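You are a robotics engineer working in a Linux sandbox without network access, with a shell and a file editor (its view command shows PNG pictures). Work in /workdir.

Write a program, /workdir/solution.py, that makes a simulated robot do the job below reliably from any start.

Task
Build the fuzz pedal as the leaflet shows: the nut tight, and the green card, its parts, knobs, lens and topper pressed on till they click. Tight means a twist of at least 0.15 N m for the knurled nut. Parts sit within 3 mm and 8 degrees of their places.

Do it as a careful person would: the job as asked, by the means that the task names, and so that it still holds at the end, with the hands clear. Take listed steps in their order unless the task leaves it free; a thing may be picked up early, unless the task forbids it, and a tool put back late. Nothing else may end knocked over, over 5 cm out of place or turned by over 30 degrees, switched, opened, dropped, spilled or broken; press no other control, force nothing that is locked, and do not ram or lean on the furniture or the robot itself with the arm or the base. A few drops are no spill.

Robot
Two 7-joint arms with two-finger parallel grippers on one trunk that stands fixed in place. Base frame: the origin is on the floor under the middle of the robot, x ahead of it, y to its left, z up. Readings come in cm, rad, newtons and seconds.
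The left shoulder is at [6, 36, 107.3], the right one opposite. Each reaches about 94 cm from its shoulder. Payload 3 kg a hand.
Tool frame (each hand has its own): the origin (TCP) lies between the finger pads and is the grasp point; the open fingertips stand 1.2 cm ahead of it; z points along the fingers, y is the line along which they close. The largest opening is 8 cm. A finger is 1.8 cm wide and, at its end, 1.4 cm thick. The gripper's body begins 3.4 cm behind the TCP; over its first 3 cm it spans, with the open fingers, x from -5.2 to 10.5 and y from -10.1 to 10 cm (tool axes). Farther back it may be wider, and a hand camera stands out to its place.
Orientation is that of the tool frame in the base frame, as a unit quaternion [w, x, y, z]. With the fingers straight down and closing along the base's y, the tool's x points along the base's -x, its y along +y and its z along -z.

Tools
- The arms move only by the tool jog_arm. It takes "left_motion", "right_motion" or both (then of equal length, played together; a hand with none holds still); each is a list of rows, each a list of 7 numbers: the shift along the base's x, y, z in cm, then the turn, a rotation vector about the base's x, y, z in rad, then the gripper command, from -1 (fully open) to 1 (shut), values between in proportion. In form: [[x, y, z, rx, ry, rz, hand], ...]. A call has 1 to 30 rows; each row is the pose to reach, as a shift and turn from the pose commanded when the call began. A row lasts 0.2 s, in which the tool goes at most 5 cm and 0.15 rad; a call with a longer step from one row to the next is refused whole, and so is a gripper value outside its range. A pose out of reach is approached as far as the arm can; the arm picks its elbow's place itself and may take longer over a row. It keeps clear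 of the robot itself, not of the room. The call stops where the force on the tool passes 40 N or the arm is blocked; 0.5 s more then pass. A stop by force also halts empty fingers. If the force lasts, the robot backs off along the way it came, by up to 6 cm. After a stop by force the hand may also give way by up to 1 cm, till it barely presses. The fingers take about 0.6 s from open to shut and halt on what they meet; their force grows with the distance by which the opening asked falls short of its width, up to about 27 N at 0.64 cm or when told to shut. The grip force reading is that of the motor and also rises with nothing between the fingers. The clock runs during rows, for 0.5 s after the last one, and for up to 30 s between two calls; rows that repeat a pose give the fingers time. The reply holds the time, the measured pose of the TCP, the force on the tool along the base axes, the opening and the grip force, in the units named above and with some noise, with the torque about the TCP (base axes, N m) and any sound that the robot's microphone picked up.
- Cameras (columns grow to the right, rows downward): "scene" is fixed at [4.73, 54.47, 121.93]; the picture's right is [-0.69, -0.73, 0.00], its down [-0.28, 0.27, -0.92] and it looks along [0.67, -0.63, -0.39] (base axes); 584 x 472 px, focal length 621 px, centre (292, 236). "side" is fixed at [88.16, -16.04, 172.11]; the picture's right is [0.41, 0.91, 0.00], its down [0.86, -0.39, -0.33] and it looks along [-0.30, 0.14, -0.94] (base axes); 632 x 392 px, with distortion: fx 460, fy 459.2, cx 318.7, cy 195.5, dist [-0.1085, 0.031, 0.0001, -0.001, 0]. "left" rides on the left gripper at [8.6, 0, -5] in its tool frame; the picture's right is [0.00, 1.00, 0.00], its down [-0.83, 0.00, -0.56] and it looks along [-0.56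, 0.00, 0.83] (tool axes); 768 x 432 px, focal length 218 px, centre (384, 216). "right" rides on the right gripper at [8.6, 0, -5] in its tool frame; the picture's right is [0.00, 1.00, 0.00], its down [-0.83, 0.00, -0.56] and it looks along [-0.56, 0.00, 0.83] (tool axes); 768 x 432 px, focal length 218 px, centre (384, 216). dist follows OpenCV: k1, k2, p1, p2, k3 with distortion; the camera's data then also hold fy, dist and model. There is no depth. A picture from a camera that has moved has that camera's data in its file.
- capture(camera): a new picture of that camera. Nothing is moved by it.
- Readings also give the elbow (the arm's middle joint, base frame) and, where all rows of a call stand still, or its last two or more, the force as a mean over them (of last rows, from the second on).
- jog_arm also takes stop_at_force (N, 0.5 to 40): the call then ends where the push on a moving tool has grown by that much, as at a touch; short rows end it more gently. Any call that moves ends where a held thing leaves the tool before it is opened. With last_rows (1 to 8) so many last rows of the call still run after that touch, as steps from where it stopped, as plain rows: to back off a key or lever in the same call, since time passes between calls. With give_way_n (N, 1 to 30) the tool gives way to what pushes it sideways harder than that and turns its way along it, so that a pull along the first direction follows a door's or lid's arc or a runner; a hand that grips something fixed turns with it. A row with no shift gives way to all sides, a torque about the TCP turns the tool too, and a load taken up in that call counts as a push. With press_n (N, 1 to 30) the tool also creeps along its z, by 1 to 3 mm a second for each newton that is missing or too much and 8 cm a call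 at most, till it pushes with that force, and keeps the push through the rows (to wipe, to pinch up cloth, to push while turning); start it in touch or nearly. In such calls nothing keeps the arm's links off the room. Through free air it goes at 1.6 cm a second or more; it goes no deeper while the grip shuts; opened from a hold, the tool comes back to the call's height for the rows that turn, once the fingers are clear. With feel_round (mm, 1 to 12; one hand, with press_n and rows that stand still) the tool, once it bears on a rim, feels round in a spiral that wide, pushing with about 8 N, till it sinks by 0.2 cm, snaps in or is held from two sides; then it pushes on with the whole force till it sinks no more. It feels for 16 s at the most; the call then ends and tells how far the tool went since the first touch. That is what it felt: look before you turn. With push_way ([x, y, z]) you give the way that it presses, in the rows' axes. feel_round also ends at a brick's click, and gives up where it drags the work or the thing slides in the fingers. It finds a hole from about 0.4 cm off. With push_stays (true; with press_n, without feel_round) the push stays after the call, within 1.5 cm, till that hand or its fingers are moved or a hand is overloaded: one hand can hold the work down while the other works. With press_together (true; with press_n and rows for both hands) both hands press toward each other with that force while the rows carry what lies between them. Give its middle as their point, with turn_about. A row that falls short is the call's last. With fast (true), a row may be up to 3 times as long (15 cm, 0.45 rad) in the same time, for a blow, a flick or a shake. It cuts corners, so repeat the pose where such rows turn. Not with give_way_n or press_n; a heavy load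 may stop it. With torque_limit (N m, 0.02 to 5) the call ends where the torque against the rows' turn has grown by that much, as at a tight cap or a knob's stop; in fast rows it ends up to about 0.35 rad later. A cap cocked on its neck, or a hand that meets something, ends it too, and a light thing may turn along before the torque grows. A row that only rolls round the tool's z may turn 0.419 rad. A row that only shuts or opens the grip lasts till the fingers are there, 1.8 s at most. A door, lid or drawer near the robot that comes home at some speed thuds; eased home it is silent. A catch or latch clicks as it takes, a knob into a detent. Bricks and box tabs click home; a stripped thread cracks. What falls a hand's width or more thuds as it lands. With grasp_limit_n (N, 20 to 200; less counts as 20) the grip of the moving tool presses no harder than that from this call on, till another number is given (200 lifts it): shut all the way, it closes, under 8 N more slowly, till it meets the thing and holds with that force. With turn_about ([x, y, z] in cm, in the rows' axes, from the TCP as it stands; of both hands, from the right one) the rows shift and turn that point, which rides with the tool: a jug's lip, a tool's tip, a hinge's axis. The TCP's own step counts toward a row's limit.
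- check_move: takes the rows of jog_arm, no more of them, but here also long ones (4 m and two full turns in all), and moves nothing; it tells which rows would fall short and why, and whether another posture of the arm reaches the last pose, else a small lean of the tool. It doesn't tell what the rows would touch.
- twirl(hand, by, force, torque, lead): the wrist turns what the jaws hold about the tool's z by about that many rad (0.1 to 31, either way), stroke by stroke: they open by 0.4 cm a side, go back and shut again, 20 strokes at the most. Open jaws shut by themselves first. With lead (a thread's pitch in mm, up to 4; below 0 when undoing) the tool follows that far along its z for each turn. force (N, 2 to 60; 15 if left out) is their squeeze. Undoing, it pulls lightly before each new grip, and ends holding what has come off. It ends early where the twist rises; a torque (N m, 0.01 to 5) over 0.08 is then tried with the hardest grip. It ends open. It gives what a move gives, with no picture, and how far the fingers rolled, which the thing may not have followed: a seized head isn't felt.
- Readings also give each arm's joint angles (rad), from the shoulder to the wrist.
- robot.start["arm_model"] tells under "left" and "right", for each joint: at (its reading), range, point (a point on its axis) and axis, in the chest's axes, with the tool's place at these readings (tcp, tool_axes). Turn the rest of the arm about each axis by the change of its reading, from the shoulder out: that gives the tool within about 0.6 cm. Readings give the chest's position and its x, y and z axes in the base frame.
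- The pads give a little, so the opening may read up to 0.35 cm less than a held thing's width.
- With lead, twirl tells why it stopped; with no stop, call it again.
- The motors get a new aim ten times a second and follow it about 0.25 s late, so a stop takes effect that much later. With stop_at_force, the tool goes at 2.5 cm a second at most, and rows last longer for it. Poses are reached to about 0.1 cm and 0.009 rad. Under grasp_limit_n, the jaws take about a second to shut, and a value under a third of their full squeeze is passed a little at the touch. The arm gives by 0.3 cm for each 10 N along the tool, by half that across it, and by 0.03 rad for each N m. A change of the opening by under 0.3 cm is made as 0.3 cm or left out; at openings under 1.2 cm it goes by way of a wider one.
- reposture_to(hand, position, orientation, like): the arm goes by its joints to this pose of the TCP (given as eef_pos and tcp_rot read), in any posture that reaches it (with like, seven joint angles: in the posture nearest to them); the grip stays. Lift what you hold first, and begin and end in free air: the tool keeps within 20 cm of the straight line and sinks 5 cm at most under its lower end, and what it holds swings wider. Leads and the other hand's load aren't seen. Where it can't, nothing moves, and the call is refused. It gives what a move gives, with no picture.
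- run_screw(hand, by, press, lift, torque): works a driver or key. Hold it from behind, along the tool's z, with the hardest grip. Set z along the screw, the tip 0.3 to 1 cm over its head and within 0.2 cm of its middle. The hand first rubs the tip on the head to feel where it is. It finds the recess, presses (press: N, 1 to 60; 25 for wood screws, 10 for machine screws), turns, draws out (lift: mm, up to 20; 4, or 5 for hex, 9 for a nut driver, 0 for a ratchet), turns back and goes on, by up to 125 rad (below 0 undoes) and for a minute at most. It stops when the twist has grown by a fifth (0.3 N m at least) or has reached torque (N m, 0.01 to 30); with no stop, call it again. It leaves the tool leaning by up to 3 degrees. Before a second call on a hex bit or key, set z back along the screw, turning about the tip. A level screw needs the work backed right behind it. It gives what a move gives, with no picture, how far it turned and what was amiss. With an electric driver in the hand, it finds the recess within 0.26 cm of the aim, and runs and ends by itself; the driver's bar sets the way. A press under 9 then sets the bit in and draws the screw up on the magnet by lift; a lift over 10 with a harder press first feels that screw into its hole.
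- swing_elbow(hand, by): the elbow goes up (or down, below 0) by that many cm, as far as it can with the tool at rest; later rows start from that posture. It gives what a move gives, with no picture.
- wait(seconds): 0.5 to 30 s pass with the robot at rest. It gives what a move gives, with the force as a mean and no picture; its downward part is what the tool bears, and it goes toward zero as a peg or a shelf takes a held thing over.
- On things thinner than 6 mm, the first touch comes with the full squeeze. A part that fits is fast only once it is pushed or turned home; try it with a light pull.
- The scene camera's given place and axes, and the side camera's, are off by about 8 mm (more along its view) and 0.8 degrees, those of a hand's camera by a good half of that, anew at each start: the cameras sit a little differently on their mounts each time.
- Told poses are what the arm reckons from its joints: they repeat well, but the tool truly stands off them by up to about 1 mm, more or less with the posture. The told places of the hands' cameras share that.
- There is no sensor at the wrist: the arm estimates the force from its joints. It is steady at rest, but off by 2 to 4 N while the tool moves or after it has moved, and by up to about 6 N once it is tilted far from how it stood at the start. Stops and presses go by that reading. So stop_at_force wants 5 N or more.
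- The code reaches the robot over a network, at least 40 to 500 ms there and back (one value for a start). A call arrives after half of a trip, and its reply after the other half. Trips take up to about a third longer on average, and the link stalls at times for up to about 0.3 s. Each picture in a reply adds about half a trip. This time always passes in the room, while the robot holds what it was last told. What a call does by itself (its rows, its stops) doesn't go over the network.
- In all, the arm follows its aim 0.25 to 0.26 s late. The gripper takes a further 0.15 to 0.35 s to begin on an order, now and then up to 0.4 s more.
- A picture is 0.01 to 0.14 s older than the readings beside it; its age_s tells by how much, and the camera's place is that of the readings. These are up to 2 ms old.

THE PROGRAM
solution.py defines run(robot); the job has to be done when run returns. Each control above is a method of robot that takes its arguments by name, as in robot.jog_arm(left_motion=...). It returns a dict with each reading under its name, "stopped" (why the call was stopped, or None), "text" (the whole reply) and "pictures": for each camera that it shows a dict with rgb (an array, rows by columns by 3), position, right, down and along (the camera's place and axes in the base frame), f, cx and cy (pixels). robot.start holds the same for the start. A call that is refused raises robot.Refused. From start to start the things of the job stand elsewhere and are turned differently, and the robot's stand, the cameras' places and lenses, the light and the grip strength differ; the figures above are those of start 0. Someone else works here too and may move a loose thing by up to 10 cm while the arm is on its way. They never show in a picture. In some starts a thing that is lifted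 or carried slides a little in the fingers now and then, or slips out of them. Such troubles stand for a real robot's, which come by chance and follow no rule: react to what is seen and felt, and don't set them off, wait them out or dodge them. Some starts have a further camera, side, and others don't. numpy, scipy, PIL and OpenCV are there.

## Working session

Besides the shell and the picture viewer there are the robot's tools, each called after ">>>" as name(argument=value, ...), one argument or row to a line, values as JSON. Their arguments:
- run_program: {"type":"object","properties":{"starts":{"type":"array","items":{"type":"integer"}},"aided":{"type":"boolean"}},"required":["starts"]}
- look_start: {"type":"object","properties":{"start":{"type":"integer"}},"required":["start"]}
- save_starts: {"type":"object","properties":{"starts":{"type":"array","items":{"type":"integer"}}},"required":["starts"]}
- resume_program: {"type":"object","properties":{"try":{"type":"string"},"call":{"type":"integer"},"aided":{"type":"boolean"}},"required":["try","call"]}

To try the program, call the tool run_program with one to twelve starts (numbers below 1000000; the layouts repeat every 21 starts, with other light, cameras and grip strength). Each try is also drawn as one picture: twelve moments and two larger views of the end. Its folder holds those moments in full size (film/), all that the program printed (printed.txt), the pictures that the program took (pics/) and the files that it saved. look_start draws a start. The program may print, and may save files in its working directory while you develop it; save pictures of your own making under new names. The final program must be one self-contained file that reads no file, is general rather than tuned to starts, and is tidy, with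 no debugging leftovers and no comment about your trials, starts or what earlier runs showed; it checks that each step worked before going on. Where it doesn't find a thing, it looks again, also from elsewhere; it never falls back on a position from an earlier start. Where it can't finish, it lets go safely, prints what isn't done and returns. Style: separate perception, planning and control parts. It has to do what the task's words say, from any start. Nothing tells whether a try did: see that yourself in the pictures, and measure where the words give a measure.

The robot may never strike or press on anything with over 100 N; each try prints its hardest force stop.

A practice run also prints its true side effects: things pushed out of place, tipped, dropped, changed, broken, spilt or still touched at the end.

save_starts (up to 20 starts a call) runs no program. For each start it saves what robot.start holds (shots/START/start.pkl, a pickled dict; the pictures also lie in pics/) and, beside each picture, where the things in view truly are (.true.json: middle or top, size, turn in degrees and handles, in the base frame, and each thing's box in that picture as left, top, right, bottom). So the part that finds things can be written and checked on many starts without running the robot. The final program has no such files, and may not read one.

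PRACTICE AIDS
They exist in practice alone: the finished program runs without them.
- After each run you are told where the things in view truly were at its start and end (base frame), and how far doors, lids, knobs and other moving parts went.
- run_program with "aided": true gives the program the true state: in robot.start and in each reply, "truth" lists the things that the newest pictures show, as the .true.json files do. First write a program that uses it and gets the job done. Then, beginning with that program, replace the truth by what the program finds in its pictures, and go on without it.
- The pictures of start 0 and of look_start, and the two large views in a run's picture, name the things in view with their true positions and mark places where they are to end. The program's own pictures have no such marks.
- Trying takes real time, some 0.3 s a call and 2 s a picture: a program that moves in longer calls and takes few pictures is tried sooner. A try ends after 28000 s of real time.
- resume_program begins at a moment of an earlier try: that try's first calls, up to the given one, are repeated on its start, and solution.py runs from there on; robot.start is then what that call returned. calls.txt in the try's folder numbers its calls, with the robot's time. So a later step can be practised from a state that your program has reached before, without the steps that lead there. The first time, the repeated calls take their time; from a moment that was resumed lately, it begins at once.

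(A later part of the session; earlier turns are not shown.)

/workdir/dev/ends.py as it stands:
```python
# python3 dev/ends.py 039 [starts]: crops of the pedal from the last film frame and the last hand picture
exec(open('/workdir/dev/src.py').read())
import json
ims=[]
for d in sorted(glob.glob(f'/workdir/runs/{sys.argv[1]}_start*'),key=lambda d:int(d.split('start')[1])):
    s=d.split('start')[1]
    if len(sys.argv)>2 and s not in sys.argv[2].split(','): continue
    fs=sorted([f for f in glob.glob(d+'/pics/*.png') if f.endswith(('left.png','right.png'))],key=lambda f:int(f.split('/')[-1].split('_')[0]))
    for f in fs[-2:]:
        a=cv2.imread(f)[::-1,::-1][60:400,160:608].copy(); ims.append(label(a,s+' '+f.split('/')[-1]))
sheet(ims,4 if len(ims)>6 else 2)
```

```bash
cd /workdir && cat src/65_moves.py
```

```text
PAD_HALF, PAD_FROM, PAD_TO, PAD_AIM = 0.87, -0.55, 1.15, 0.45
LEVEL_PITCHES = (0, -10, 10, -20, 20, -27, -32)
OFFSETS = (0, -0.1, 0.1, -0.2, 0.2, -0.35, 0.35, -0.5, 0.5, -0.75, 0.75)
STEEP_PITCHES = (-32, -25, -15, 35, 45, 51)
ALL_PITCHES = LEVEL_PITCHES + STEEP_PITCHES[3:]
NUT_STROKE = 110  # a longer one would bring the fingers against the lamp


def closing_yaws(thing, square):
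    """Yaws at which the hand may close on a part, each with the angle by which the pads miss its faces."""
    kind, rot = thing.kind, thing.pose.rot
    if kind.round and abs(rot[2, 2]) > 0.99:
        return [(wrap(kind.keyed * thing.pose.yaw + yaw), 0.0) for yaw in range(0, 360, 15)]
    normals = [rot[:, 2], unit(np.cross(rot[:, 2], Z))] if kind.round else list(rot.T)
    normals = [normal for normal in normals if abs(normal[2]) < 0.6]
    yaws = [heading(normal) + side for normal in normals for side in (-90, 90)]
    yaws += [] if square else [thing.pose.yaw + yaw for yaw in range(-180, 180, 15)]
    return [(wrap(yaw), min(90 - abs(angle_between(tool_axes(yaw)[:, 1], normal) - 90) for normal in normals))
            for yaw in yaws]


class Grip:
    """A way to take a part; contacts holds, for each pad, the points of the part that it may meet."""

    def __init__(self, thing, aim, width, opening, contacts, price):
        self.thing, self.aim, self.contacts, self.price = thing, aim, contacts, price
        self.width, self.opening = width, opening
        self.release = max(width + 0.45, 1.3)
        tool = tool_pose(aim)
        self.held = tool.inverse() @ thing.pose
        self.depth = min(np.min([PAD_HALF - np.abs(x), PAD_TO - z, z - PAD_FROM], axis=0).max()
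                         for x, _, z in (tool.local(points).T for points in contacts))
        off_middle = np.linalg.norm(self.held.pos - PAD_AIM * Z)
        self.cost = price + 4 * max(0, 0.6 - self.depth) + 0.6 * off_middle if self.depth > 0.12 else np.inf

    def higher(self, by):
        if by <= 0:
            return self
        return Grip(self.thing, raised(self.aim, by), self.width, self.opening, self.contacts, self.price)

    def putting(self, middle, yaw, pitch):
        """The aim that brings the part's middle to a point."""
        return np.array([*(middle - tool_axes(yaw, pitch) @ self.held.pos), yaw, pitch])


class Move:
    """Taking a part and putting it on a seat, or else on the mat; outcome is where it should then be."""

    def __init__(self, cost, side, grip, pick, put, outcome, seat=None):
        self.cost, self.side, self.grip, self.pick, self.put = cost, side, grip, pick, put
        self.outcome, self.seat = outcome, seat

    def resembles(self, other):
        return self.side == other.side and np.all(np.abs(self.pick - other.pick) < [0.6, 0.6, 0.25, 10, 6])


class Planner:
    """Finds the moves that bring a loose part on toward its seat."""

    EASY = 3.0  # a move that costs less needs no shift before it
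    ROOMY = 0.15  # what a double gap under the fingertips is worth

    def __init__(self, bench, thing, seat, side):
        self.room, self.pedal, self.thing, self.seat = Room(bench, thing), bench.pedal, thing, seat
        self.changes = {other: 0.0 if other == side else 0.4 for other in SHOULDERS}

    def moves(self):
        """The best first: on to the seat or a step toward upright, unless shifting the part first does better."""
        direct = self.onward(self.thing)[:20]
        best = direct[0].cost if direct else np.inf
        yield from (move for move in direct if move.cost < self.EASY)
        later = [(move.cost, move) for move in direct if move.cost >= self.EASY]
        for move in self.shifts():
            after = min((step.cost for step in self.onward(Thing(self.thing.kind, move.outcome))), default=np.inf)
            if after < min(best - 1, self.EASY):
                yield move
            else:
                later.append((after + 1, move))
        yield from (move for _, move in sorted(later, key=lambda pair: pair[0]))

    def onward(self, thing):
        if not thing.level:
            return []
        return self.fits(thing) if thing.kind.uprightness(thing.pose.rot) > 0.9 else self.quarter_turns(thing)

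    def grips(self, thing, pitches, offsets, square=True):
        """The grips for which there is room, with the pads shifted along the hand's heading by each of the offsets."""
        skin = thing.pose(thing.kind.skin)
        for yaw, missed in closing_yaws(thing, square):
            across, ahead = skin @ tool_axes(yaw)[:, 1], -tool_axes(yaw)[:, 0]
            width, give = np.ptp(across), 0.3 if thing.kind.name == "cover" else 0.06
            contacts = skin[across > across.max() - give], skin[across < across.min() + give]
            for pitch, offset in product(pitches, offsets) if width < 7 else ():
                aim = np.array([*(thing.pose.pos + offset * ahead - PAD_AIM * tool_axes(yaw, pitch)[:, 2]), yaw, pitch])
                grip = self.best_grip(thing, aim, width, contacts, missed / 20)
                if grip and grip.cost < np.inf:
                    yield grip

    def best_grip(self, thing, aim, width, contacts, extra):
        """The best grip straight above an aim: deep ones cost least, but may need tight margins or a narrow opening."""
        options, lowest = [], thing.kind.radius + 1.0
        for opening, narrow in ((min(width + 1.1, 8), 0), (max(width + 0.6, 1.3), 0.4)):
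            floors = self.room.floors(aim, width, opening)
            for floor, price in zip((floors[0] + Room.GAP, *floors), (-self.ROOMY, *Room.PRICES)):
                if (lift := max(0, floor - aim[2])) < lowest - 0.04:
                    options.append(Grip(thing, raised(aim, lift), width, opening, contacts, price + narrow + extra))
                    lowest = lift
            if lowest == 0 or options and options[0].cost < 0.8:
                break
        return min(options, key=lambda grip: grip.cost, default=None)

    def handle_grips(self, thing):
        """The grips on a part's handle that keep the hand off the rest of the part."""
        kind, place = thing.kind.handle
        for grip in self.grips(Thing(kind, thing.pose @ place), ALL_PITCHES, OFFSETS):
            hand = tool_pose(grip.aim)(np.vstack([finger_sweep(grip.width + 0.3, grip.opening), BODY_SKIN]))
            above = thing.pose.local(grip.aim[:3] + 40 * Z)
            if not thing.kind.shape.hides(above, thing.pose.local(hand - 0.2 * Z), 0.1).any():
                yield Grip(thing, grip.aim, grip.width, grip.opening, grip.contacts, grip.price)

    def arms(self, aim):
        return [(side, wound, cost + change) for side, change in self.changes.items()
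                for wound, cost in windings(side, aim)]

    def fits(self, thing):
        """Moves that put an upright part on its seat. The hand leans only where that pays."""
        offsets, moves = (0, -0.3, 0.3) if thing.kind.round else OFFSETS, []
        for pitch in LEVEL_PITCHES:
            lean, best = 0.06 * abs(pitch), min((move.cost for move in moves), default=np.inf)
            for grip in self.grips(thing, [pitch], offsets) if lean < best + 0.5 else ():
                if grip.cost + lean < best + 0.5 and self.arms(grip.aim):
                    moves += self.seatings(grip, lean)
                    best = min((move.cost for move in moves), default=np.inf)
        return sorted(moves, key=lambda move: move.cost)

    def seatings(self, grip, cost):
        thing, (yaw, pitch) = grip.thing, grip.aim[3:]
        target = self.pedal @ self.seat.pose(self.seat.release)
        if thing.kind.round and not thing.kind.keyed:
            yaws = target.yaw + np.arange(0, 360, 15)
        else:
            yaws = yaw - thing.pose.yaw + target.yaw + np.array([0] if thing.kind.keyed else [0, 180])
        for put_yaw in yaws:
            put = grip.putting(target.pos, put_yaw, pitch)
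            lifts = np.maximum(self.room.floors(put, grip.width, grip.release) - put[2], 0)
            price, lift = min((grip.higher(lift).cost + price, lift) for lift, price in zip(lifts, Room.PRICES))
            final, outcome = grip.higher(lift), Pose(target.pos, spin(put_yaw - yaw) @ thing.pose.rot)
            for side, pick, effort in self.arms(final.aim) if price < np.inf else ():
                for end, more in windings(side, raised(put, lift)):
                    total = cost + price + effort + more + 0.002 * abs(end[3] - pick[3])
                    yield Move(total, side, final, pick, end, outcome, self.seat)

    def quarter_turns(self, thing):
        """Moves that tip a part by a quarter turn toward upright and leave it on the mat."""
        kind, rot, options = thing.kind, levelled(thing.kind, thing.pose.rot), []
        for grip in self.grips(thing, STEEP_PITCHES, np.arange(-10, 11) * 0.1):
            yaw, pitch = grip.aim[3:]
            after = spin(90 if pitch < 0 else -90, tool_axes(yaw)[:, 1]) @ rot
            if kind.uprightness(after) > kind.uprightness(rot) + 0.5:
                options += [(grip, other, after) for other in STEEP_PITCHES if other * pitch < 0]
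        return sorted(self.set_downs(thing, options, 3), key=lambda move: move.cost)

    def shifts(self):
        """Moves that leave the part level on a free piece of the mat. One that leans far may be tipped on or back."""
        thing, rot, options = self.thing, self.thing.pose.rot, []
        back = levelled(thing.kind, rot)
        on = levelled(thing.kind, rot @ back.T @ rot)
        grips = self.handle_grips(thing) if thing.kind.handle else self.grips(thing, ALL_PITCHES, OFFSETS, square=False)
        for grip in grips:
            yaw, pitch = grip.aim[3:]
            grip.cost += 0.02 * abs(pitch)
            for after in [back] + [on] * int(degrees_apart(back, on) > 45):
                lean = Rotation.from_matrix(after @ rot.T).as_rotvec(degrees=True)
                levelling = round(pitch + lean @ tool_axes(yaw)[:, 1])
                options.append((grip, float(np.clip(levelling, min(ALL_PITCHES), max(ALL_PITCHES))), after))
        return self.set_downs(thing, options, 10, may_topple=not thing.kind.large)

    def set_downs(self, thing, options, choices, may_topple=False):
        """Moves on to the mat. Each option holds a grip, the pitch at the release and the part's turn after it."""
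        kind, steady, toppling, tried = thing.kind, [], [], set()
        most_upright = max((kind.uprightness(after) for _, _, after in options), default=1)
        for grip, pitch, after in options:
            tool = tool_axes(grip.aim[3], pitch)
            rot = tool @ grip.held.rot
            height, resting = (-(kind.skin @ r[2]).min() for r in (rot, after))
            hand_low = -(np.vstack([FINGER_SKIN, BODY_SKIN]) @ tool[2]).min()
            drop = max(0, hand_low + Room.GAP - height + (tool @ grip.held.pos)[2])
            tipping = np.degrees(np.arctan2(np.ptp(kind.skin @ after.T @ spin(grip.aim[3])[:, 0]) / 2, resting))
            unsteady = degrees_apart(rot, after) / tipping
            ranked = steady if unsteady < (0.9 if kind.large else 0.6) else toppling
            if drop < 0.3 and (may_topple or ranked is steady):
                cost = grip.cost + 3 * drop + 2 * unsteady + 3 * (most_upright - kind.uprightness(after))
                ranked += [(cost + effort, side, pick, grip, pitch, after, height + drop, resting)
                           for side, pick, effort in self.arms(grip.aim)]
        ranked = steady or toppling
        for cost, side, pick, grip, pitch, after, height, resting in sorted(ranked, key=lambda option: option[0]):
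            if (key := (side, round(pick[3]), pick[4] < 0)) in tried or len(tried) > 5:
                continue
            tried.add(key)
            spots = self.spots(side, grip, pick[3], pitch, height, after)
            for more, spot, put in islice(spots, max(2, choices // len(tried))):
                yield Move(cost + more, side, grip, pick, put, Pose(spot + resting * Z, spin(put[3] - pick[3]) @ after))

    def clearings(self, kind, after):
        """Spots where a part may be laid, the room to spare round each, and the turns that the part may be given."""
        room = self.room
        spots = room.mat([(x, y, 0) for x in np.arange(-7.5, 7, 1.5) for y in np.arange(-30, 31, 1.5)])
        if not kind.large:
            return spots, room.others.at(spots, room.elbow_room) - kind.radius, range(-180, 181, 30)
        turns = wrap(room.mat.yaw - heading(after[:, 0]), 180) + np.array([-180, 0, 180])
        if kind.name == "card":
            return room.mat([RAILS]), np.array([3.2]), turns
        return spots, room.others.at(spots[:, None] + kind.skin @ room.mat.rot.T, room.elbow_room).min(1), turns

    def spots(self, side, grip, yaw, pitch, height, after):
        """Spots where the hand can let go of a part, the roomiest and nearest first."""
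        room, thing = self.room, grip.thing
        spots, spare, turns = self.clearings(thing.kind, after)
        costs = (0.3 * np.maximum(3.2 - spare, 0) + 0.01 * np.linalg.norm(spots - thing.pose.pos, axis=1)
                 + 0.01 * np.linalg.norm(spots - self.pedal([-6, 0, 0]), axis=1))
        options = [(costs[i] + 0.002 * abs(by), spots[i], by) for i in np.flatnonzero(spare > 0.3) for by in turns]
        offered = [(thing.pose.pos, 0)] if pitch == grip.aim[4] == 0 else []
        for cost, spot, by in sorted(options, key=lambda option: option[0]):
            put = grip.putting(spot + (height + 0.01) * Z, yaw + by, pitch)
            if any(by == other and np.linalg.norm(spot - place) < 5 for place, other in offered):
                continue
            if (effort := strain(side, put)) < 0.8 and room.price(put, grip.width, min(grip.release + 0.4, 8)) == 0:
                offered.append((spot, by))
                yield cost + effort, spot, put


def in_the_way(bench, thing, seat, side):
    """The loose parts without which there would be room to take another one; the smallest first."""
    def distance(other):
        return np.linalg.norm(other.pose(other.kind.skin) - thing.pose.pos, axis=1).min()

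    for other in sorted(bench.loose, key=lambda other: distance(other) + other.kind.radius):
        if other is not thing and distance(other) < thing.kind.radius + 8:
            without = copy(bench)
            without.loose = [part for part in bench.loose if part is not other]
            if next(Planner(without, thing, seat, side).moves(), None):
                yield other


def ranked_arms(options, hand, change):
    """Arms and aims, the best first, from aims with their costs; change is the cost of taking the other arm."""
    ranked = [(cost + effort + (0.002 * abs(wound[3] - hand.aim[3]) if side == hand.side else change), side, wound)
              for cost, aim in options if cost < np.inf for side in SHOULDERS for wound, effort in windings(side, aim)]
    return [option[1:] for option in sorted(ranked, key=lambda option: option[0])]


def plan_looks(bench, thing, earlier, hand, height):
    """Arms and aims from which a hand camera sees a part well, and from a new side; the best first."""
    room, target, kind, options = Room(bench), thing.pose.pos, thing.kind, []
    telling = thing.pose.rot[:, 2] if kind.name in READERS and abs(thing.pose.tilt - 90) < 20 else Z
    for yaw, pitch, back in product(range(-180, 180, 30), (25, 5, -15), (2.0, 5.0, 8.0)):
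        rot = tool_axes(yaw, pitch)
        aim = np.array([*(target + back * tool_axes(yaw)[:, 0] + height * Z - rot @ CAMERA_MOUNT.pos), yaw, pitch])
        aim[2] = max(aim[2], room.floors(aim, 8)[0] + 1.0, room.safe + FINGERTIP)
        eye = tool_pose(aim)(CAMERA_MOUNT.pos)
        ray = target - eye
        if 5 < angle_between(ray, rot[:, 2]) < 46 and ray @ rot[:, 0] < 0:
            hidden = any(shape.hides(pose.local(eye), pose.local([target + 0.5 * Z]))[0]
                         for shape, pose in bench.large_solids(kind))
            cost = 0.2 * np.linalg.norm(ray) + 2.5 * (1 - abs(unit(ray) @ telling)) + 2 * hidden
            cost += sum(2.5 * np.exp(-(angle_between(ray, target - view.eye.pos) / 35) ** 2) for view in earlier)
            options.append((cost, aim))
    return room, ranked_arms(options, hand, 0.7)


def plan_presses(bench, thing, seat, hand):
    """Arms and aims at which the fingertips bear on a seated part, once it is home, and on nothing else."""
    room, options = Room(bench, thing), []
    spot, opening = thing.kind.press
    top = (bench.pedal @ seat.pose(seat.home))(spot)
    for yaw, shift in product(range(0, 360, 180 if opening else 30), grid(0 if opening else 0.6, 0.15)):
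        aim = np.array([*(top + bench.pedal.rot @ shift + FINGERTIP * Z), bench.pedal.yaw + yaw, 0])
        options.append((room.price(aim, opening) + 1.5 * np.linalg.norm(shift), aim))
    return ranked_arms(options, hand, 0.5)


def plan_twirls(bench, seat, hand):
    """Arms and aims from which the fingers can give a nut a stroke, and stay just above the washer."""
    middle, options = bench.pedal([*seat.place, seat.home + 0.15 + FINGERTIP]), []
    for side, yaw in product(SHOULDERS, (NUT_STROKE / 2, NUT_STROKE / 2 + 180)):
        for aim, cost in windings(side, np.array([*middle, bench.pedal.yaw + yaw, 0])):
            options.append((cost + strain(side, aim - [0, 0, 0, NUT_STROKE, 0]) + 0.5 * (side != hand.side), side, aim))
    return [option[1:] for option in sorted(options, key=lambda option: option[0]) if option[0] < np.inf]
```

```bash
cd /workdir && cat src/70_control.py src/80_job.py | head -330
```

```text
# ---------------------------------------------------------------------------
# Control
# ---------------------------------------------------------------------------

EASY_POSTURE = [0.3, -0.2, 0.0, 2.2, 0.0, 1.1, 0.3]


class Mishap(Exception):
    """A move did not go as planned; the step can be tried again."""


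class OutOfReach(Mishap):
    """No arm can go where it is wanted."""


class Blocked(Mishap):
    """There is no room to take a part."""


class Unfinished(Exception):
    """The job cannot go on."""


class Hand:
    """One arm, steered by aims. It keeps track of the pose last commanded, since all rows count from that."""

    def __init__(self, robot, side):
        self.robot, self.side, self.camera = robot, side, Camera()
        self.opening, self.heard, self.loaded = 8.0, "", False
        self.read(robot.start)
        self.stay(0.0)

    def read(self, reply):
        w, x, y, z = reply[f"{self.side}_tcp_rot"]
        self.measured = Pose(reply[f"{self.side}_eef_pos"], Rotation.from_quat([x, y, z, w]).as_matrix())
        self.width, self.joints = reply[f"{self.side}_width"], reply[f"{self.side}_joint angles"]
        self.heard += str(reply.get("heard") or "")
        self.loaded &= self.opening == 0 and self.width > 0.2 and "left the tool" not in str(reply.get("stopped"))
        return reply

    @property
    def cramped(self):
        """Whether the elbow has drifted far sideways or the wrist has flipped over."""
        return abs(self.joints[2]) > 0.8 or abs(self.joints[4]) > 1.9

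    def rise(self, by, pace):
        self.follow(steps_along([self.aim, raised(self.aim, by)], pace, 5))

    def stay(self, about_yaw):
        """Takes the hand to be commanded to where it stands."""
        self.commanded, rot = self.measured, self.measured.rot
        yaw = about_yaw + wrap(heading(rot[:, 1]) - 90 - about_yaw)
        self.aim = np.array([*self.measured.pos, yaw, np.degrees(np.arcsin(rot[2, 0]))])

    def rows(self, aims):
        rows, last = [], np.zeros(3)
        for aim in aims:
            short = Rotation.from_matrix(tool_axes(*aim[3:]) @ self.commanded.rot.T).as_rotvec()
            long = short * (1 - 2 * np.pi / max(np.linalg.norm(short), 1e-9))
            last = long if short.any() and np.linalg.norm(long - last) < np.linalg.norm(short - last) else short
            rows.append([*(aim[:3] - self.commanded.pos).tolist(), *last.tolist(), 1 - float(self.opening) / 4])
        return {f"{self.side}_motion": rows}

    def reaches(self, way):
        rows = self.rows(steps_along([self.aim, *way], 100, 45)[:30])
        return "fall short" not in self.robot.check_move(**rows)["text"]

    def follow(self, aims, rows=22, **options):
        """Runs through some aims, a row each. Returns why the arm was stopped, if it was."""
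        for first in range(0, len(aims), rows):
            part = aims[first:first + rows]
            reply = self.read(self.robot.jog_arm(**self.rows(part), **options))
            stopped = reply["stopped"]
            if "out of reach" in reply["text"] and np.linalg.norm(self.measured.pos - part[-1][:3]) > 0.25:
                stopped = stopped or "the arm fell short"
            if stopped:
                nearest = min(part, key=lambda aim: degrees_apart(tool_axes(*aim[3:]), self.measured.rot))
                self.stay(nearest[3])
                return stopped
            self.aim, self.commanded = np.array(part[-1]), tool_pose(part[-1])
        return None

    def travel(self, way, pace=4.2):
        """Goes through free air, coming to rest at each corner of the way."""
        aims = [aim for a, b in zip([self.aim, *way], way) for aim in steps_along([a, b], pace, 7.5) + [b]]
        if stopped := self.follow(aims + aims[-1:]):
            raise Mishap(stopped)
        if np.linalg.norm(self.measured.pos - self.commanded.pos) > 0.12:
            self.commanded = Pose(self.measured.pos, self.commanded.rot)
        if degrees_apart(self.measured.rot, self.commanded.rot) > 0.8:
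            self.commanded = Pose(self.commanded.pos, self.measured.rot)

    def creep(self, aim, pace, force):
        """Goes straight to an aim in short rows, unless a push grows to a force first. Returns whether one did."""
        sent, rot = self.commanded, tool_axes(*aim[3:])
        way = [self.aim] + steps_along([self.aim, aim], max(pace, np.linalg.norm(aim[:3] - self.aim[:3]) / 25), 5.0)
        easing = steps_along(way[-2:], 0.08, 5.0)
        stopped = self.follow(way[1:-1] + easing + [aim], 30, stop_at_force=force)
        if stopped and "as was asked" in stopped and degrees_apart(sent.rot, rot) < 0.1:
            self.aim = np.array([*aim[:2], self.measured.pos[2], *aim[3:]])
            self.commanded = tool_pose(self.aim)
        return bool(stopped)

    def hold_still(self, rows, **options):
        motion = [[0.0] * 6 + [1 - float(self.opening) / 4]] * rows
        return self.read(self.robot.jog_arm(**{f"{self.side}_motion": motion}, **options))["stopped"]

    def open_to(self, opening):
        """Moves the fingers alone. Returns whether that went without a stop."""
        self.opening = opening
        if stopped := self.hold_still(3):
            self.stay(self.aim[3])
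        return not stopped

    def feel_round(self, reach):
        """Presses a held part down lightly, feeling round for its way in."""
        self.hold_still(6, press_n=8, feel_round=reach, push_way=[0, 0, -1])
        self.stay(self.aim[3])

    def twirl(self, degrees, torque):
        """Turns a nut down its thread by one stroke. Returns whether the twist has risen to the torque."""
        by = float(np.radians(degrees))
        reply = self.read(self.robot.twirl(hand=self.side, by=by, force=25, torque=torque, lead=1.0))
        self.stay(self.aim[3] - degrees / 2)
        return "rose to the torque" in str(reply["stopped"])

    def unwind(self, aim):
        """Goes by the joints to a level aim at no yaw, with the elbow straight above the arm's line."""
        with suppress(self.robot.Refused):
            self.read(self.robot.reposture_to(hand=self.side, position=aim[:3].tolist(), orientation=[0, 0, 1, 0],
                                              like=EASY_POSTURE))
            self.stay(0.0)

    def look(self):
        return View(self.robot.capture(camera=self.side)["pictures"][self.side], self.camera, self.measured, self.width)
# ---------------------------------------------------------------------------
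# The job
# ---------------------------------------------------------------------------

OVERVIEW = {"left": np.array([50.0, 18, 104, 0, 0]), "right": np.array([50.0, -22, 104, 0, 0])}
PARKING = {"left": np.array([42.0, 52, 102, 0, 0]), "right": np.array([42.0, -52, 102, 0, 0])}
SURVEY_ROWS = {"left": (38, 26, 14), "right": (-3, -16, -29)}
HOVER = 3.5
NUT_TORQUE = 0.25


class Job:
    """Works through the seats with one arm over the bench at a time."""

    def __init__(self, robot):
        self.hands = {side: Hand(robot, side) for side in SHOULDERS}
        self.hand, self.bench, self.under_way = self.hands["left"], None, None

    # Getting about

    def withdraw(self, hand, goal):
        if np.abs(hand.aim - goal).max() > 1:
            low = self.bench and hand.aim[2] < 100
            hand.travel(Room(self.bench).route(hand.aim, goal, hand.opening) if low else [goal])

    def straighten(self, hand):
        """Brings an arm back into an easy posture, high above the bench."""
        if hand.aim[2] < 92:
            hand.rise(92 - hand.aim[2], 3.0)
        with suppress(Mishap):
            self.withdraw(hand, OVERVIEW[hand.side])
        if hand.aim[2] > 87:
            hand.unwind(OVERVIEW[hand.side])

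    def park(self, hand):
        if hand.cramped:
            self.straighten(hand)
        self.withdraw(hand, PARKING[hand.side])

    def use(self, side):
        """Makes an arm the working one, with the other out of its way."""
        if self.hand.side != side:
            self.park(self.hand)
            self.hand = self.hands[side]
        if self.hand.cramped:
            self.straighten(self.hand)
        return self.hand

    def go(self, room, options, opening):
        """Takes a hand to the first of some aims, each given with its arm, that it can reach."""
        for side, aim in options[:15]:
            hand = self.use(side)
            way = room.route(hand.aim, aim, max(opening, hand.opening))
            if hand.reaches(way):
                if opening != hand.opening and hand.aim[2] < way[0][2] - 0.5:
                    hand.travel(way[:1])
                hand.opening = opening
                hand.travel(way)
                return aim
        raise OutOfReach("no arm reaches there")

    # Looking

    def sweep(self, side, yaw=0, pitch=20, height=17):
        """Pictures of one arm's half of the bench."""
        views, room = [], Room(self.bench)
        for x, opening, rows in ((-8, 8.0, SURVEY_ROWS[side]), (3, 3.0, SURVEY_ROWS[side][::-1])):
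            for y in rows:
                eye, options = self.bench.mat([x, y, height]), []
                for back in range(0, 20, 2):
                    aim = np.array([*(eye - tool_axes(yaw, pitch) @ CAMERA_MOUNT.pos - back * X), yaw, pitch])
                    aim[2] = max(aim[2], room.safe + FINGERTIP + 1)
                    if strain(side, aim) < 0.9 and room.floors(aim, opening)[0] < aim[2] - 0.5:
                        options.append((side, aim))
                with suppress(OutOfReach):
                    self.go(room, options, opening)
                    views.append(self.hand.look())
        return views

    def overview(self):
        """The mat's pose, and for each arm the pictures from high above the bench in which it was found."""
        for shift in ([0, 0, 0, 0, 0], [10, 0, 5, 0, 0], [-8, 0, 8, 0, 0]):
            for side, hand in self.hands.items():
                hand.travel([OVERVIEW[side] + shift])
            views = {side: [hand.look()] for side, hand in self.hands.items()}
            for side, hand in self.hands.items():
                balance_colours(hand.camera, views[side])
            mat, score = find_mat(views["left"] + views["right"])
            if score >= 0.1:
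                return mat, views
        raise Unfinished("the mat is not in sight")

    def survey(self):
        """Finds the mat, learns how the hand cameras sit, and takes stock of the kit."""
        mat, views = self.overview()
        self.park(self.hands["right"])
        self.bench = bench = Bench(mat)
        close = {side: self.sweep(side) for side in SHOULDERS}
        for side, hand in self.hands.items():
            calibrate_mount(hand.camera, views[side] + close[side])
            balance_colours(hand.camera, views[side] + close[side])
        both = [view.renewed() for view in close["left"] + close["right"]]
        bench.mat = bench.pedal = fit(MAT, mat, both, (1, 1, 0, 0, 0, 2), (12, 8, 5, 3, 2))[0]
        bench.locate_pedal(both)
        bench.take_stock(both, [KINDS["card"], KINDS["cover"]])
        for side, hand in self.hands.items():
            refine_mount(hand.camera, [view.renewed() for view in views[side] + close[side]], bench.solids())
        both = [view.renewed() for view in both]
        bench.locate_pedal(both)
        bench.take_stock(both, KINDS.values())

    def look_at(self, thing, height=10.5):
        """Adds a picture of a part, or of where it was, from a new side."""
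        self.go(*plan_looks(self.bench, thing, thing.views, self.hand, height), 8.0)
        thing.views.append(self.hand.look())

    def inspect(self, thing, seat):
        """Looks at a part from close by, from more sides till two sightings agree. Returns whether it is there."""
        at_pedal, seen = self.bench.at_pedal(thing.pose.pos), thing
        thing.views = []
        for count in (1, 2, 3):
            self.look_at(thing)
            if at_pedal and count == 1:
                continue
            before, seen = seen, self.bench.recognise(thing, thing.views, seat)
            if not at_pedal:
                self.bench.discount(seen, thing.views)
            agreed = before.score > LIKELY and seen.agrees_with(before)
            if agreed and seen.score > (CLEAR if count == 1 else SURE) or count > 1 and seen.score < 0:
                break
        if seen.score > thing.least:
            thing.pose = seen.pose
        thing.score, thing.certain = seen.score, thing.certain or seen.score > CLEAR
        if at_pedal:
            self.bench.locate_pedal(thing.views, 0.15)
        return seen.score > thing.least

    def searches(self, lost):
        """Sets of views in which to seek a part: round where it was lost, then of the whole bench from more sides.

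        With each comes the score that makes a sighting worth a closer look.
        """
        if lost:
            yield lost.views, 0.15
            with suppress(OutOfReach):
                self.look_at(lost, 17)
            yield lost.views, 0.15
        for attitude in ((0, 20, 17), (50, 15, 13), (-50, 15, 13)):
            near, far = sorted(SHOULDERS, key=lambda side: side != self.hand.side)
            views = self.sweep(near, *attitude)
            yield views, SURE
            yield views + self.sweep(far, *attitude), 0.0

    def find(self, seat, thing):
        """A loose part for a seat, freshly seen: the given one if it is still there."""
        kind, bench, rejected = seat.kind, self.bench, []

        def confirmed(candidate):
            with suppress(OutOfReach):
                if self.inspect(candidate, seat):
                    return True
            bench.loose.remove(candidate)
            rejected.append(Thing(kind, candidate.pose, candidate.score))
            return False

        thing = thing if thing in bench.loose else bench.nearest(kind)
        if thing and confirmed(thing):
            return thing
        lost = thing if thing and thing.certain else None
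        for stage, (views, least) in enumerate(self.searches(lost)):
            for _ in range(3 if least else 5):
                bench.take_stock(views, [kind], least, rejected, far=True)
                other = bench.nearest(kind)
                if not other or lost and stage == 0 and bench.missing(kind):
                    break
                if confirmed(other):
                    return other
        unclear = [other for other in rejected if not bench.at_pedal(other.pose.pos)] + bench.phantoms
        for other in sorted(unclear, key=lambda other: 0.05 * other.setbacks - other.score):
            if other.score > FAINT:  # the fingers will tell whether it is there
                other.least = FAINT
                bench.loose.append(other)
                if confirmed(other):
                    return other
        raise Unfinished(f"no {kind.name} is to be found")

    # Handling

    def approach(self, thing, seat, aside):
        """Plans a move, brings the hand over the part and corrects the move by a last look."""
        doubted = False
        for _ in range(4):
            planner = Planner(self.bench, thing, seat, self.hand.side)
            untried = (move for move in (planner.shifts() if aside else planner.moves())
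                       if not any(move.resembles(old) for old in thing.failures))
```

```bash
cd /workdir && cat src/70_control.py src/80_job.py | tail -n +331; cat tmp/t163.py
```

```text
            move = next((move for move in islice(untried, 40) if self.can_make(move, planner.room)), None)
            if not move:
                thing.failures, thing.hemmed_in = [], thing.hemmed_in + 1
                raise Blocked(f"the {thing.kind.name} cannot be taken where it lies")
            self.go(Room(self.bench), [(move.side, raised(move.pick, HOVER + thing.kind.half))], move.grip.opening)
            view = self.hand.look()
            if not still_there(thing, view):
                if doubted:  # it was seen again just now, so it is this picture that misleads
                    return move, planner
                doubted = True
                if not self.inspect(thing, seat):
                    raise Mishap(f"the {thing.kind.name} is no longer there")
                continue
            thing.views = thing.views[-2:] + [view]
            seen = self.bench.recognise(thing, thing.views, seat)
            change, thing.pose = seen.pose @ thing.pose.inverse(), seen.pose
            shift = change(move.pick[:3]) - move.pick[:3]
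            if np.linalg.norm(shift) < 0.2 and degrees_apart(change.rot, np.eye(3)) < 10:
                move.pick = move.pick + [*shift[:2], 0, change.yaw, 0]
                return move, planner
        raise Mishap(f"the pictures of the {thing.kind.name} disagree")

    def can_make(self, move, room):
        hand, over = self.use(move.side), raised(move.pick, HOVER)
        carrying = room.route(over, raised(move.put, HOVER), move.grip.width)
        return hand.reaches([*room.route(hand.aim, over, 8)[1:], move.pick, *carrying, move.put])

    def make_room(self, thing, seat):
        """Shifts a part that keeps the hand from another one."""
        for other in in_the_way(self.bench, thing, seat, self.hand.side):
            own_seat = next(place for place in SEATS if place.kind is other.kind)
            if not self.inspect(other, own_seat):
                self.bench.loose.remove(other)
                return
            with suppress(Blocked):
                self.advance(other, own_seat, aside=True)
                return
        raise Mishap(f"there is no room to take the {thing.kind.name}")

    def advance(self, thing, seat, aside=False):
        """Makes one move with a part: on to its seat, or to where and how it is easier to take."""
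        move, planner = self.approach(thing, seat, aside)
        hand, grip, kind = self.hand, move.grip, thing.kind
        thing.failures.append(move)
        hand.travel([raised(move.pick, hand.aim[2] - move.pick[2])])
        if hand.creep(move.pick, 0.25, 8) and hand.aim[2] > move.pick[2] + 0.15:
            raise Mishap(f"the fingers met something beside the {kind.name}")
        if not hand.open_to(0.0):
            hand.open_to(grip.opening)
            raise Mishap(f"the fingers caught on something beside the {kind.name}")
        hand.loaded = True
        if not (grip.width - 0.35 if move.seat else min(kind.size) / 2) < hand.width < grip.width + 0.3:
            if hand.width < 0.2 and thing.score < SURE:
                self.bench.loose.remove(thing)
                self.bench.phantoms.append(Thing(kind, thing.pose))
            hand.open_to(grip.opening)
            raise Mishap(f"the fingers missed the {kind.name}")
        hand.heard, self.under_way = "", move
        thing.certain, thing.sank, thing.clicked, thing.least = True, False, False, LIKELY
        self.carry(grip, planner.room, raised(move.put, 1.5 + (seat.entry - seat.release if move.seat else 0)))
        if move.seat:
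            self.insert(move, planner)
        else:
            self.set_down(grip, move.put)
            thing.pose = move.outcome
        thing.failures.remove(move)

    def carry(self, grip, room, aim):
        hand, thing = self.hand, grip.thing
        load = grip.held(np.vstack([thing.kind.skin, *thing.kind.shape.corners]))
        try:
            hand.travel(room.route(hand.aim, aim, grip.width, load), 3.0)
            if not hand.loaded:
                raise Mishap(f"the {thing.kind.name} slipped out")
        finally:
            thing.pose = hand.measured @ grip.held

    def set_down(self, grip, aim):
        self.hand.creep(aim, 0.15, 9)
        self.let_go(grip, grip.release + 0.4)

    def let_go(self, grip, opening):
        hand = self.hand
        grip.thing.pose = hand.measured @ grip.held
        hand.open_to(min(max(opening, hand.width + 0.5), 8))
        hand.travel([raised(hand.aim, 1.0 + 2 * grip.thing.kind.half)], 1.0)

    def insert(self, move, planner):
        """Lowers the held part on to its seat, feeling for the way in where it does not sink at once."""
        hand, grip, seat, thing = self.hand, move.grip, move.seat, move.grip.thing
        self.bench.locate_pedal([hand.look()], 0.1)
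        target = self.bench.pedal @ seat.pose(seat.release)
        put = grip.putting(target.pos, move.put[3] + target.yaw - planner.pedal.yaw, move.put[4])
        hand.travel([raised(put, seat.entry - seat.release + 0.4)], 0.6)
        hand.creep(raised(put, -0.5), 0.12, 7)
        before, slack = np.inf, seat.slack
        while hand.loaded and slack < (proud := hand.measured.pos[2] - put[2]) < before - 0.1:
            hand.feel_round(seat.feel)
            before, slack = proud, max(slack, 0.25)
        if not hand.loaded or hand.measured.pos[2] - put[2] > slack:
            raise Mishap(f"the {thing.kind.name} did not sink on to its seat")
        self.let_go(grip, grip.release)
        thing.sank, thing.clicked = True, "snap" in hand.heard

    def fingertips_over(self, thing, seat):
        """Brings the fingertips over a seated part. Returns the aim at which they would touch it once it is home."""
        options = [(side, raised(aim, 0.7)) for side, aim in plan_presses(self.bench, thing, seat, self.hand)]
        return raised(self.go(Room(self.bench), options, thing.kind.press[1]), -0.7)

    def push(self, home, force):
        """Pushes down with a force and draws back. Returns how far the part stands proud."""
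        self.hand.creep(raised(home, -0.2 - 0.04 * force), 0.07, force)
        proud = self.hand.measured.pos[2] - home[2]
        self.hand.travel([raised(home, 0.7)], 0.5)
        return proud

    def press(self, thing, seat):
        """Pushes a seated part home with the fingertips. Returns whether it clicked."""
        home = self.fingertips_over(thing, seat)
        self.hand.heard = ""
        for force in (20, 27) if thing.kind.blank else (20, 27, 33):
            proud = self.push(home, force)
            if "snap" in self.hand.heard:
                return True
            if force > 20 and proud < 0.12:
                break
        if thing.kind.blank:  # it does not catch, so it is upside down
            thing.pose = Pose(thing.pose.pos, thing.pose.rot @ spin(180, X))
        return False

    def tighten(self, thing, seat):
        """Runs the nut down its thread until the twist has risen twice, and feels whether it is down."""
        options = [(side, raised(aim, 1.6)) for side, aim in plan_twirls(self.bench, seat, self.hand)]
        start = raised(self.go(Room(self.bench), options, thing.kind.size[0] + 1.0), -1.6)
        if self.hand.creep(start, 0.2, 9):
            raise Mishap("the fingers met something beside the nut")
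        rises = 0
        for _ in range(27):
            rises += self.hand.twirl(NUT_STROKE, NUT_TORQUE)
            self.hand.travel([start], 1.0)
            if rises == 2:
                break
        return self.push(self.fingertips_over(thing, seat), 7) < 0.18 and rises == 2

    def make_fast(self, thing, seat):
        """Tightens a seated part or presses it home, if it needs that. Returns whether it is fast."""
        if seat.kind.name == "nut":
            return self.tighten(thing, seat)
        return seat.home is None or thing.clicked or self.press(thing, seat)

    def install(self, seat):
        """Brings a part to its seat and makes it fast, looking at it before and after each move."""
        bench, thing, doubted, threaded = self.bench, None, False, False
        for _ in range(24):
            try:
                if not threaded:  # lifting a nut that has been turned would lift the pedal
                    thing = self.find(seat, thing)
                    if doubted or not seat.holds(bench.pedal.inverse() @ thing.pose):
                        doubted = False
                        try:
                            self.advance(thing, seat)
                        except Blocked:
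                            self.make_room(thing, seat)
                        continue
                threaded = seat.kind.name == "nut"
                if self.make_fast(thing, seat):
                    bench.loose.remove(thing)
                    bench.phantoms.clear()
                    bench.fitted.append(Thing(seat.kind, seat.pose(seat.home or seat.rest)))
                    return
                doubted = True
            except (Mishap, self.hand.robot.Refused) as mishap:
                print(f"Trying again: {mishap}.")
                self.recover()
                if thing in bench.loose and not threaded:
                    bench.distrust(thing)
        raise Unfinished(f"the {seat.kind.name} would not go on")

    def recover(self):
        """Puts whatever the hand holds back where it was taken, and lifts the hand clear."""
        hand, move = self.hand, self.under_way
        if hand.loaded:
            try:
                self.carry(move.grip, Room(self.bench, move.grip.thing), raised(move.pick, 1.5))
                self.set_down(move.grip, move.pick)
            except Mishap:
                if hand.loaded:
                    self.set_down(move.grip, raised(hand.aim, TABLE_Z - hand.aim[2]))
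        hand.rise(4.0, 1.0)
        self.straighten(hand)


def run(robot):
    job, done = Job(robot), 0
    try:
        job.survey()
        for seat in SEATS:
            job.install(seat)
            done += 1
        print("The pedal is built.")
    except (Unfinished, Mishap, robot.Refused) as problem:
        print(f"Stopped: {problem}. Not done: {', '.join(seat.kind.name for seat in SEATS[done:])}.")
        with suppress(Mishap, robot.Refused):
            job.recover()
    with suppress(Mishap, robot.Refused):
        job.park(job.hand)
exec(open('/workdir/dev/unaided.py').read())
U=unaided('044_start163'); B=U.upto(10); k=KINDS['washer']; seat=SEATS[10]
th=B.nearest(k); th.pose=Pose([47.7,-1.1,76.145])
for n in (649,656,663,670,678,685,692,699):
    s=B.recognise(th,[U.view(n)],seat); th.pose=s.pose
    ms=list(islice(Planner(B,th,seat,'right').moves(),1)); print(n,s.pose.pos,round(s.score,2),[(round(m.cost,1),round(m.grip.depth,3),m.pick.round(2),bool(m.seat)) for m in ms])
```

```bash
cd /workdir && python3 dev/ends.py 044 160 161 163 176
```

```text
(no output)
```

View /workdir/tmp/a.png

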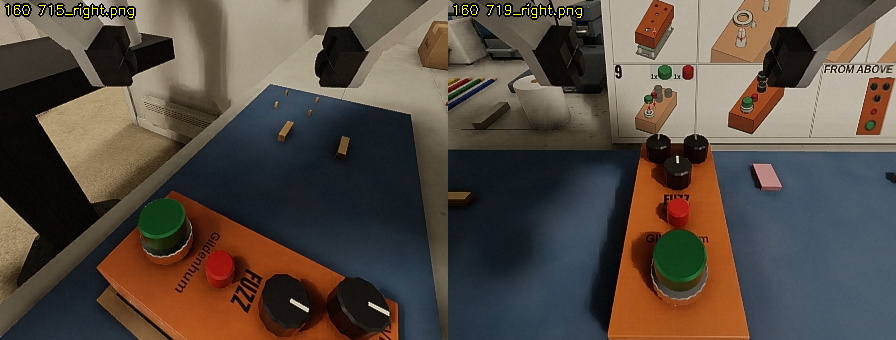

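```bash
cd /workdir && cat dev/ends.py; python3 dev/ends.py 044 161,163,176 || true
```

```text
# python3 dev/ends.py 039 [starts]: crops of the pedal from the last film frame and the last hand picture
exec(open('/workdir/dev/src.py').read())
import json
ims=[]
for d in sorted(glob.glob(f'/workdir/runs/{sys.argv[1]}_start*'),key=lambda d:int(d.split('start')[1])):
    s=d.split('start')[1]
    if len(sys.argv)>2 and s not in sys.argv[2].split(','): continue
    fs=sorted([f for f in glob.glob(d+'/pics/*.png') if f.endswith(('left.png','right.png'))],key=lambda f:int(f.split('/')[-1].split('_')[0]))
    for f in fs[-2:]:
        a=cv2.imread(f)[::-1,::-1][60:400,160:608].copy(); ims.append(label(a,s+' '+f.split('/')[-1]))
sheet(ims,4 if len(ims)>6 else 2)
```

View /workdir/tmp/a.png

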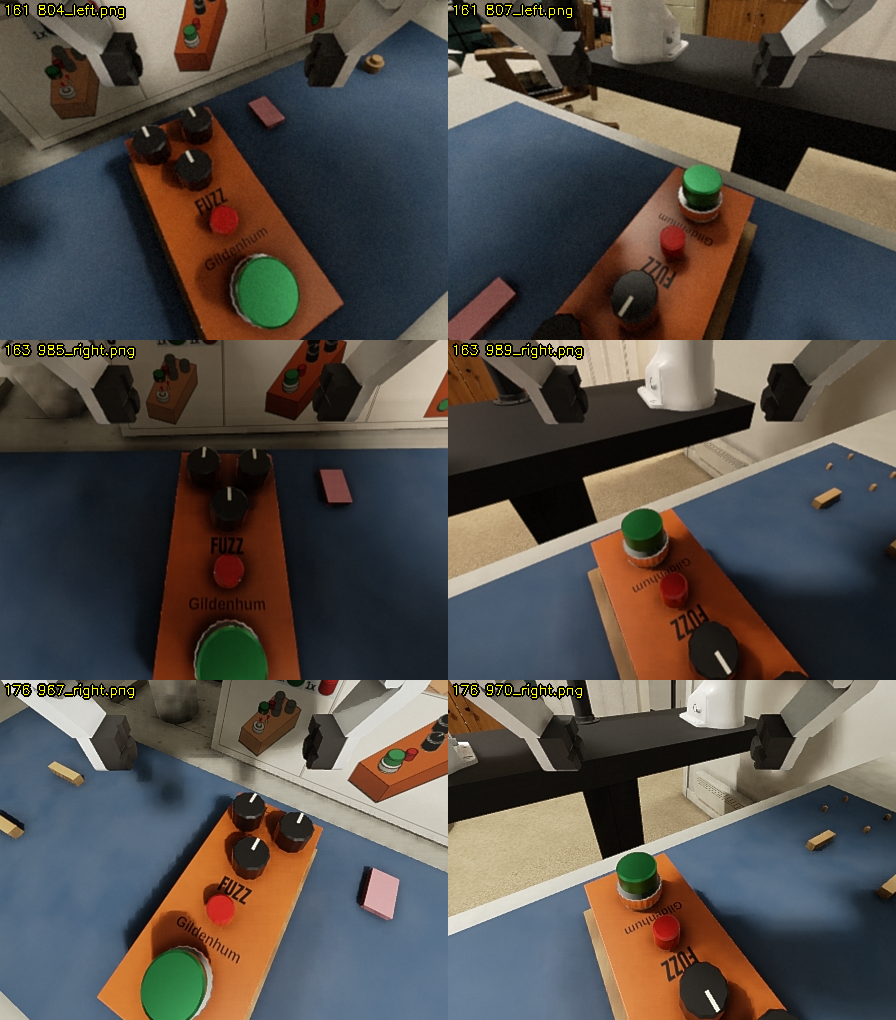

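```bash
cd /workdir && sed -n 470,492p runs/044_start163/calls.txt | cut -c1-260; cat src/30_kit.py | sed -n 150,246p
```

```text
470 1003.9 s jog_arm
471 1004.2 s capture
472 1004.6 s check_move
473 1006.5 s jog_arm
474 1006.8 s capture
475 1007.2 s check_move
476 1009.0 s jog_arm
477 1009.3 s capture
478 1009.8 s check_move
479 1011.6 s jog_arm
480 1011.9 s capture
481 1012.3 s check_move
482 1014.1 s jog_arm
483 1014.4 s capture
484 1019.5 s jog_arm
485 1019.8 s check_move
486 1024.0 s jog_arm
487 1024.3 s capture
488 1024.7 s check_move
489 1026.7 s jog_arm
490 1027.0 s capture
491 1027.4 s check_move
492 1029.4 s jog_arm
    for name, socket in SOCKETS.items():
        shape.prism(rectangle(2.3 if name == "chip" else 2.05, 1.09, *socket), face, 0.42, "top")
    shape.prism(circle(0.51, *LAMP, 12), face, 2.62, "sides").prism(rectangle(1.78, 1.78, *SWITCH), face, 1.51, "top")
    shape.prism(circle(1.21, *SWITCH), 1.51, 2.92, "sides").prism(circle(0.87, *SWITCH), 2.92, 3.7, "top")
    kind.press = (np.array([*LAMP, 0.42]), 2.0)
    kind.handle = Kind("switch", (1.21, 1.21, 1.0), "light", round_=True), Pose([*SWITCH, 2.45])
    kind.paint("green", lifted([(x, 2.2) for x in (-4, -2.8, 1, 2.5)] + [(0.3, -0.5), (-2.3, 0), (3.2, -2.2)], face), Z)
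    kind.paint("green", lifted([*POTS, SWITCH, *SOCKETS.values()], -face), -Z)
    return kind.paint("light", lifted(np.array(POTS) + [0, 0.55], 1.52), Z)


def make_cover():
    kind = Kind("cover", (13.0, 5.8, 3.7), "orange", keyed=True).solid().painted(0.85)
    kind.shape.spacing = 0.2
    holes = [(pot, 0.78) for pot in POTS] + [(LAMP, 0.66), (SWITCH, 1.35)]
    for place, diameter in holes:
        kind.shape.mark(circle(diameter, *place, 12), kind.half)
    spots = [place for place, _ in holes]
    return kind.paint("black", lifted(spots, kind.half), Z).paint("black", lifted(spots, kind.half - 0.1), -Z)


KINDS = {kind.name: kind for kind in [
    Kind("spacer", (1.0, 1.0, 1.9), "light", 4, round_=True, either_way_up=True).solid().bored(0.56).painted(0.78),
    make_battery(),
    make_card(),
    Kind("yellow capacitor", (1.78, 0.78, 1.19), "yellow", blank=True).solid().painted(),
    Kind("red capacitor", (1.78, 0.78, 1.19), "red", blank=True).solid().painted(),
    make_chip(),
    make_cover(),
    make_washer("washer", 2.44, 1.3, 0.29),
    make_washer("nut", 2.6, 1.25, 0.78),
    make_knob(),
    Kind("topper", (2.22, 2.22, 1.02), "green", round_=True).solid().bored(0.95, [-1]).painted(0.7),
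    Kind("lens", (1.3, 1.3, 1.04), "red", round_=True).solid().bored(0.55, [-1]).painted(0.7)]}


def make_mat():
    """The mat with the rests that are fixed on it, and with the roll of paper, the bar and the pencils behind it."""
    shape = Shape(1.0).prism(rectangle(*MAT_SIZE), TABLE_Z - MAT_Z, 0, "top")
    shape.prism(rectangle(3.0, 1.8, 6.2, -8.5), 0, 0.6, "").prism(circle(1.8, 5.8, -21.5), 0, 0.9, "")
    for x in (-3.0, 3.0):
        shape.prism(rectangle(0.8, 3.2, x, RAILS[1]), 0, RAILS[2], "")
    for x, y in product((-1.8, -6.6), (25.5, 30.1)):
        shape.prism(circle(0.4, x, y, 8), 0, 0.75, "")
    shape.prism(circle(5.5, 18.3, 17.5), TABLE_Z - MAT_Z, 5.0, "")
    shape.prism(rectangle(6.4, 1.8, 19.0, 26.1), TABLE_Z - MAT_Z, 0.2, "")
    shape.prism(rectangle(18, 9, 24.9, 38.3), TABLE_Z - MAT_Z, -0.2, "")
    return shape


def make_nest():
    """The wooden frame with the pedal's base in it."""
    shape = Shape().prism(rectangle(*NEST_SIZE), 0, PLATE_Z, "top").mark(rectangle(13.06, 5.86), PLATE_Z)
    for post in POSTS:
        shape.prism(circle(0.47, *post, 12), PLATE_Z, 2.7, "sides")
    for end, side in product((-1, 1), repeat=2):
        shape.prism(rectangle(1.55, 0.2, 2.0 * end, 1.5 * side), PLATE_Z, 0.9, "")
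        shape.prism(rectangle(1.8, 0.2, 3.7 * end, 2.6 * side), PLATE_Z, 0.75, "")
        shape.prism(rectangle(0.2, 1.6, 2.68 * end, 0.8 * side), PLATE_Z, 0.9, "")
    return shape


MAT, NEST = make_mat(), make_nest()


class Seat:
    """A place in the pedal. Its heights are those of the part's underside.

    The part meets the pedal at entry, sinks to rest by itself, and, if it has to be made fast, goes on to home.
    Within slack above rest, it has found the way in; feel is how widely (mm) the hand may have to feel for that.
    A part too thin for the fingers to follow it all the way is let go at release.
    """

    def __init__(self, name, place, entry, rest, home=None, slack=None, feel=3, release=None):
        self.kind, self.place, self.feel = KINDS[name], place, feel
        self.entry, self.rest, self.home, self.slack = entry, rest, home, slack or (entry - rest) / 2
        self.release = release or rest

    def pose(self, height):
        return Pose([*self.place, height + self.kind.half])

    def holds(self, pose):
        """Whether a part at this pose, in the pedal's frame, sits here the right way round."""
        kind, off = self.kind, pose.pos - self.pose(self.rest).pos
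        askew = abs(wrap(pose.yaw, 360 if kind.keyed else 180)) * (kind.keyed or not kind.round)
        return (np.linalg.norm(off[:2]) < 0.25 and off[2] < max(0.25, self.slack)
                and kind.uprightness(pose.rot) > 0.99 and askew < 5)


SEATS = ([Seat("spacer", post, 2.75, PLATE_Z, feel=4) for post in POSTS]
         + [Seat("battery", (-0.1, 0), 0.95, PLATE_Z), Seat("card", (0, 0), 2.75, 2.3, CARD_Z)]
         + [Seat(name, socket, 2.7, 2.5, 2.36, feel=2) for name, socket in SOCKETS.items()]
         + [Seat("cover", (0, 0), 2.7, PLATE_Z, slack=0.2),
            Seat("washer", SWITCH, 6.0, COVER_Z, slack=0.6, release=4.3),
            Seat("nut", SWITCH, 6.0, 4.9, 4.3, slack=0.15)]
         + [Seat("knob", pot, 5.1, 4.3, 4.1) for pot in POTS]
         + [Seat("topper", SWITCH, 6.0, 5.5, 5.3), Seat("lens", LAMP, 4.9, 4.1, COVER_Z)])
```

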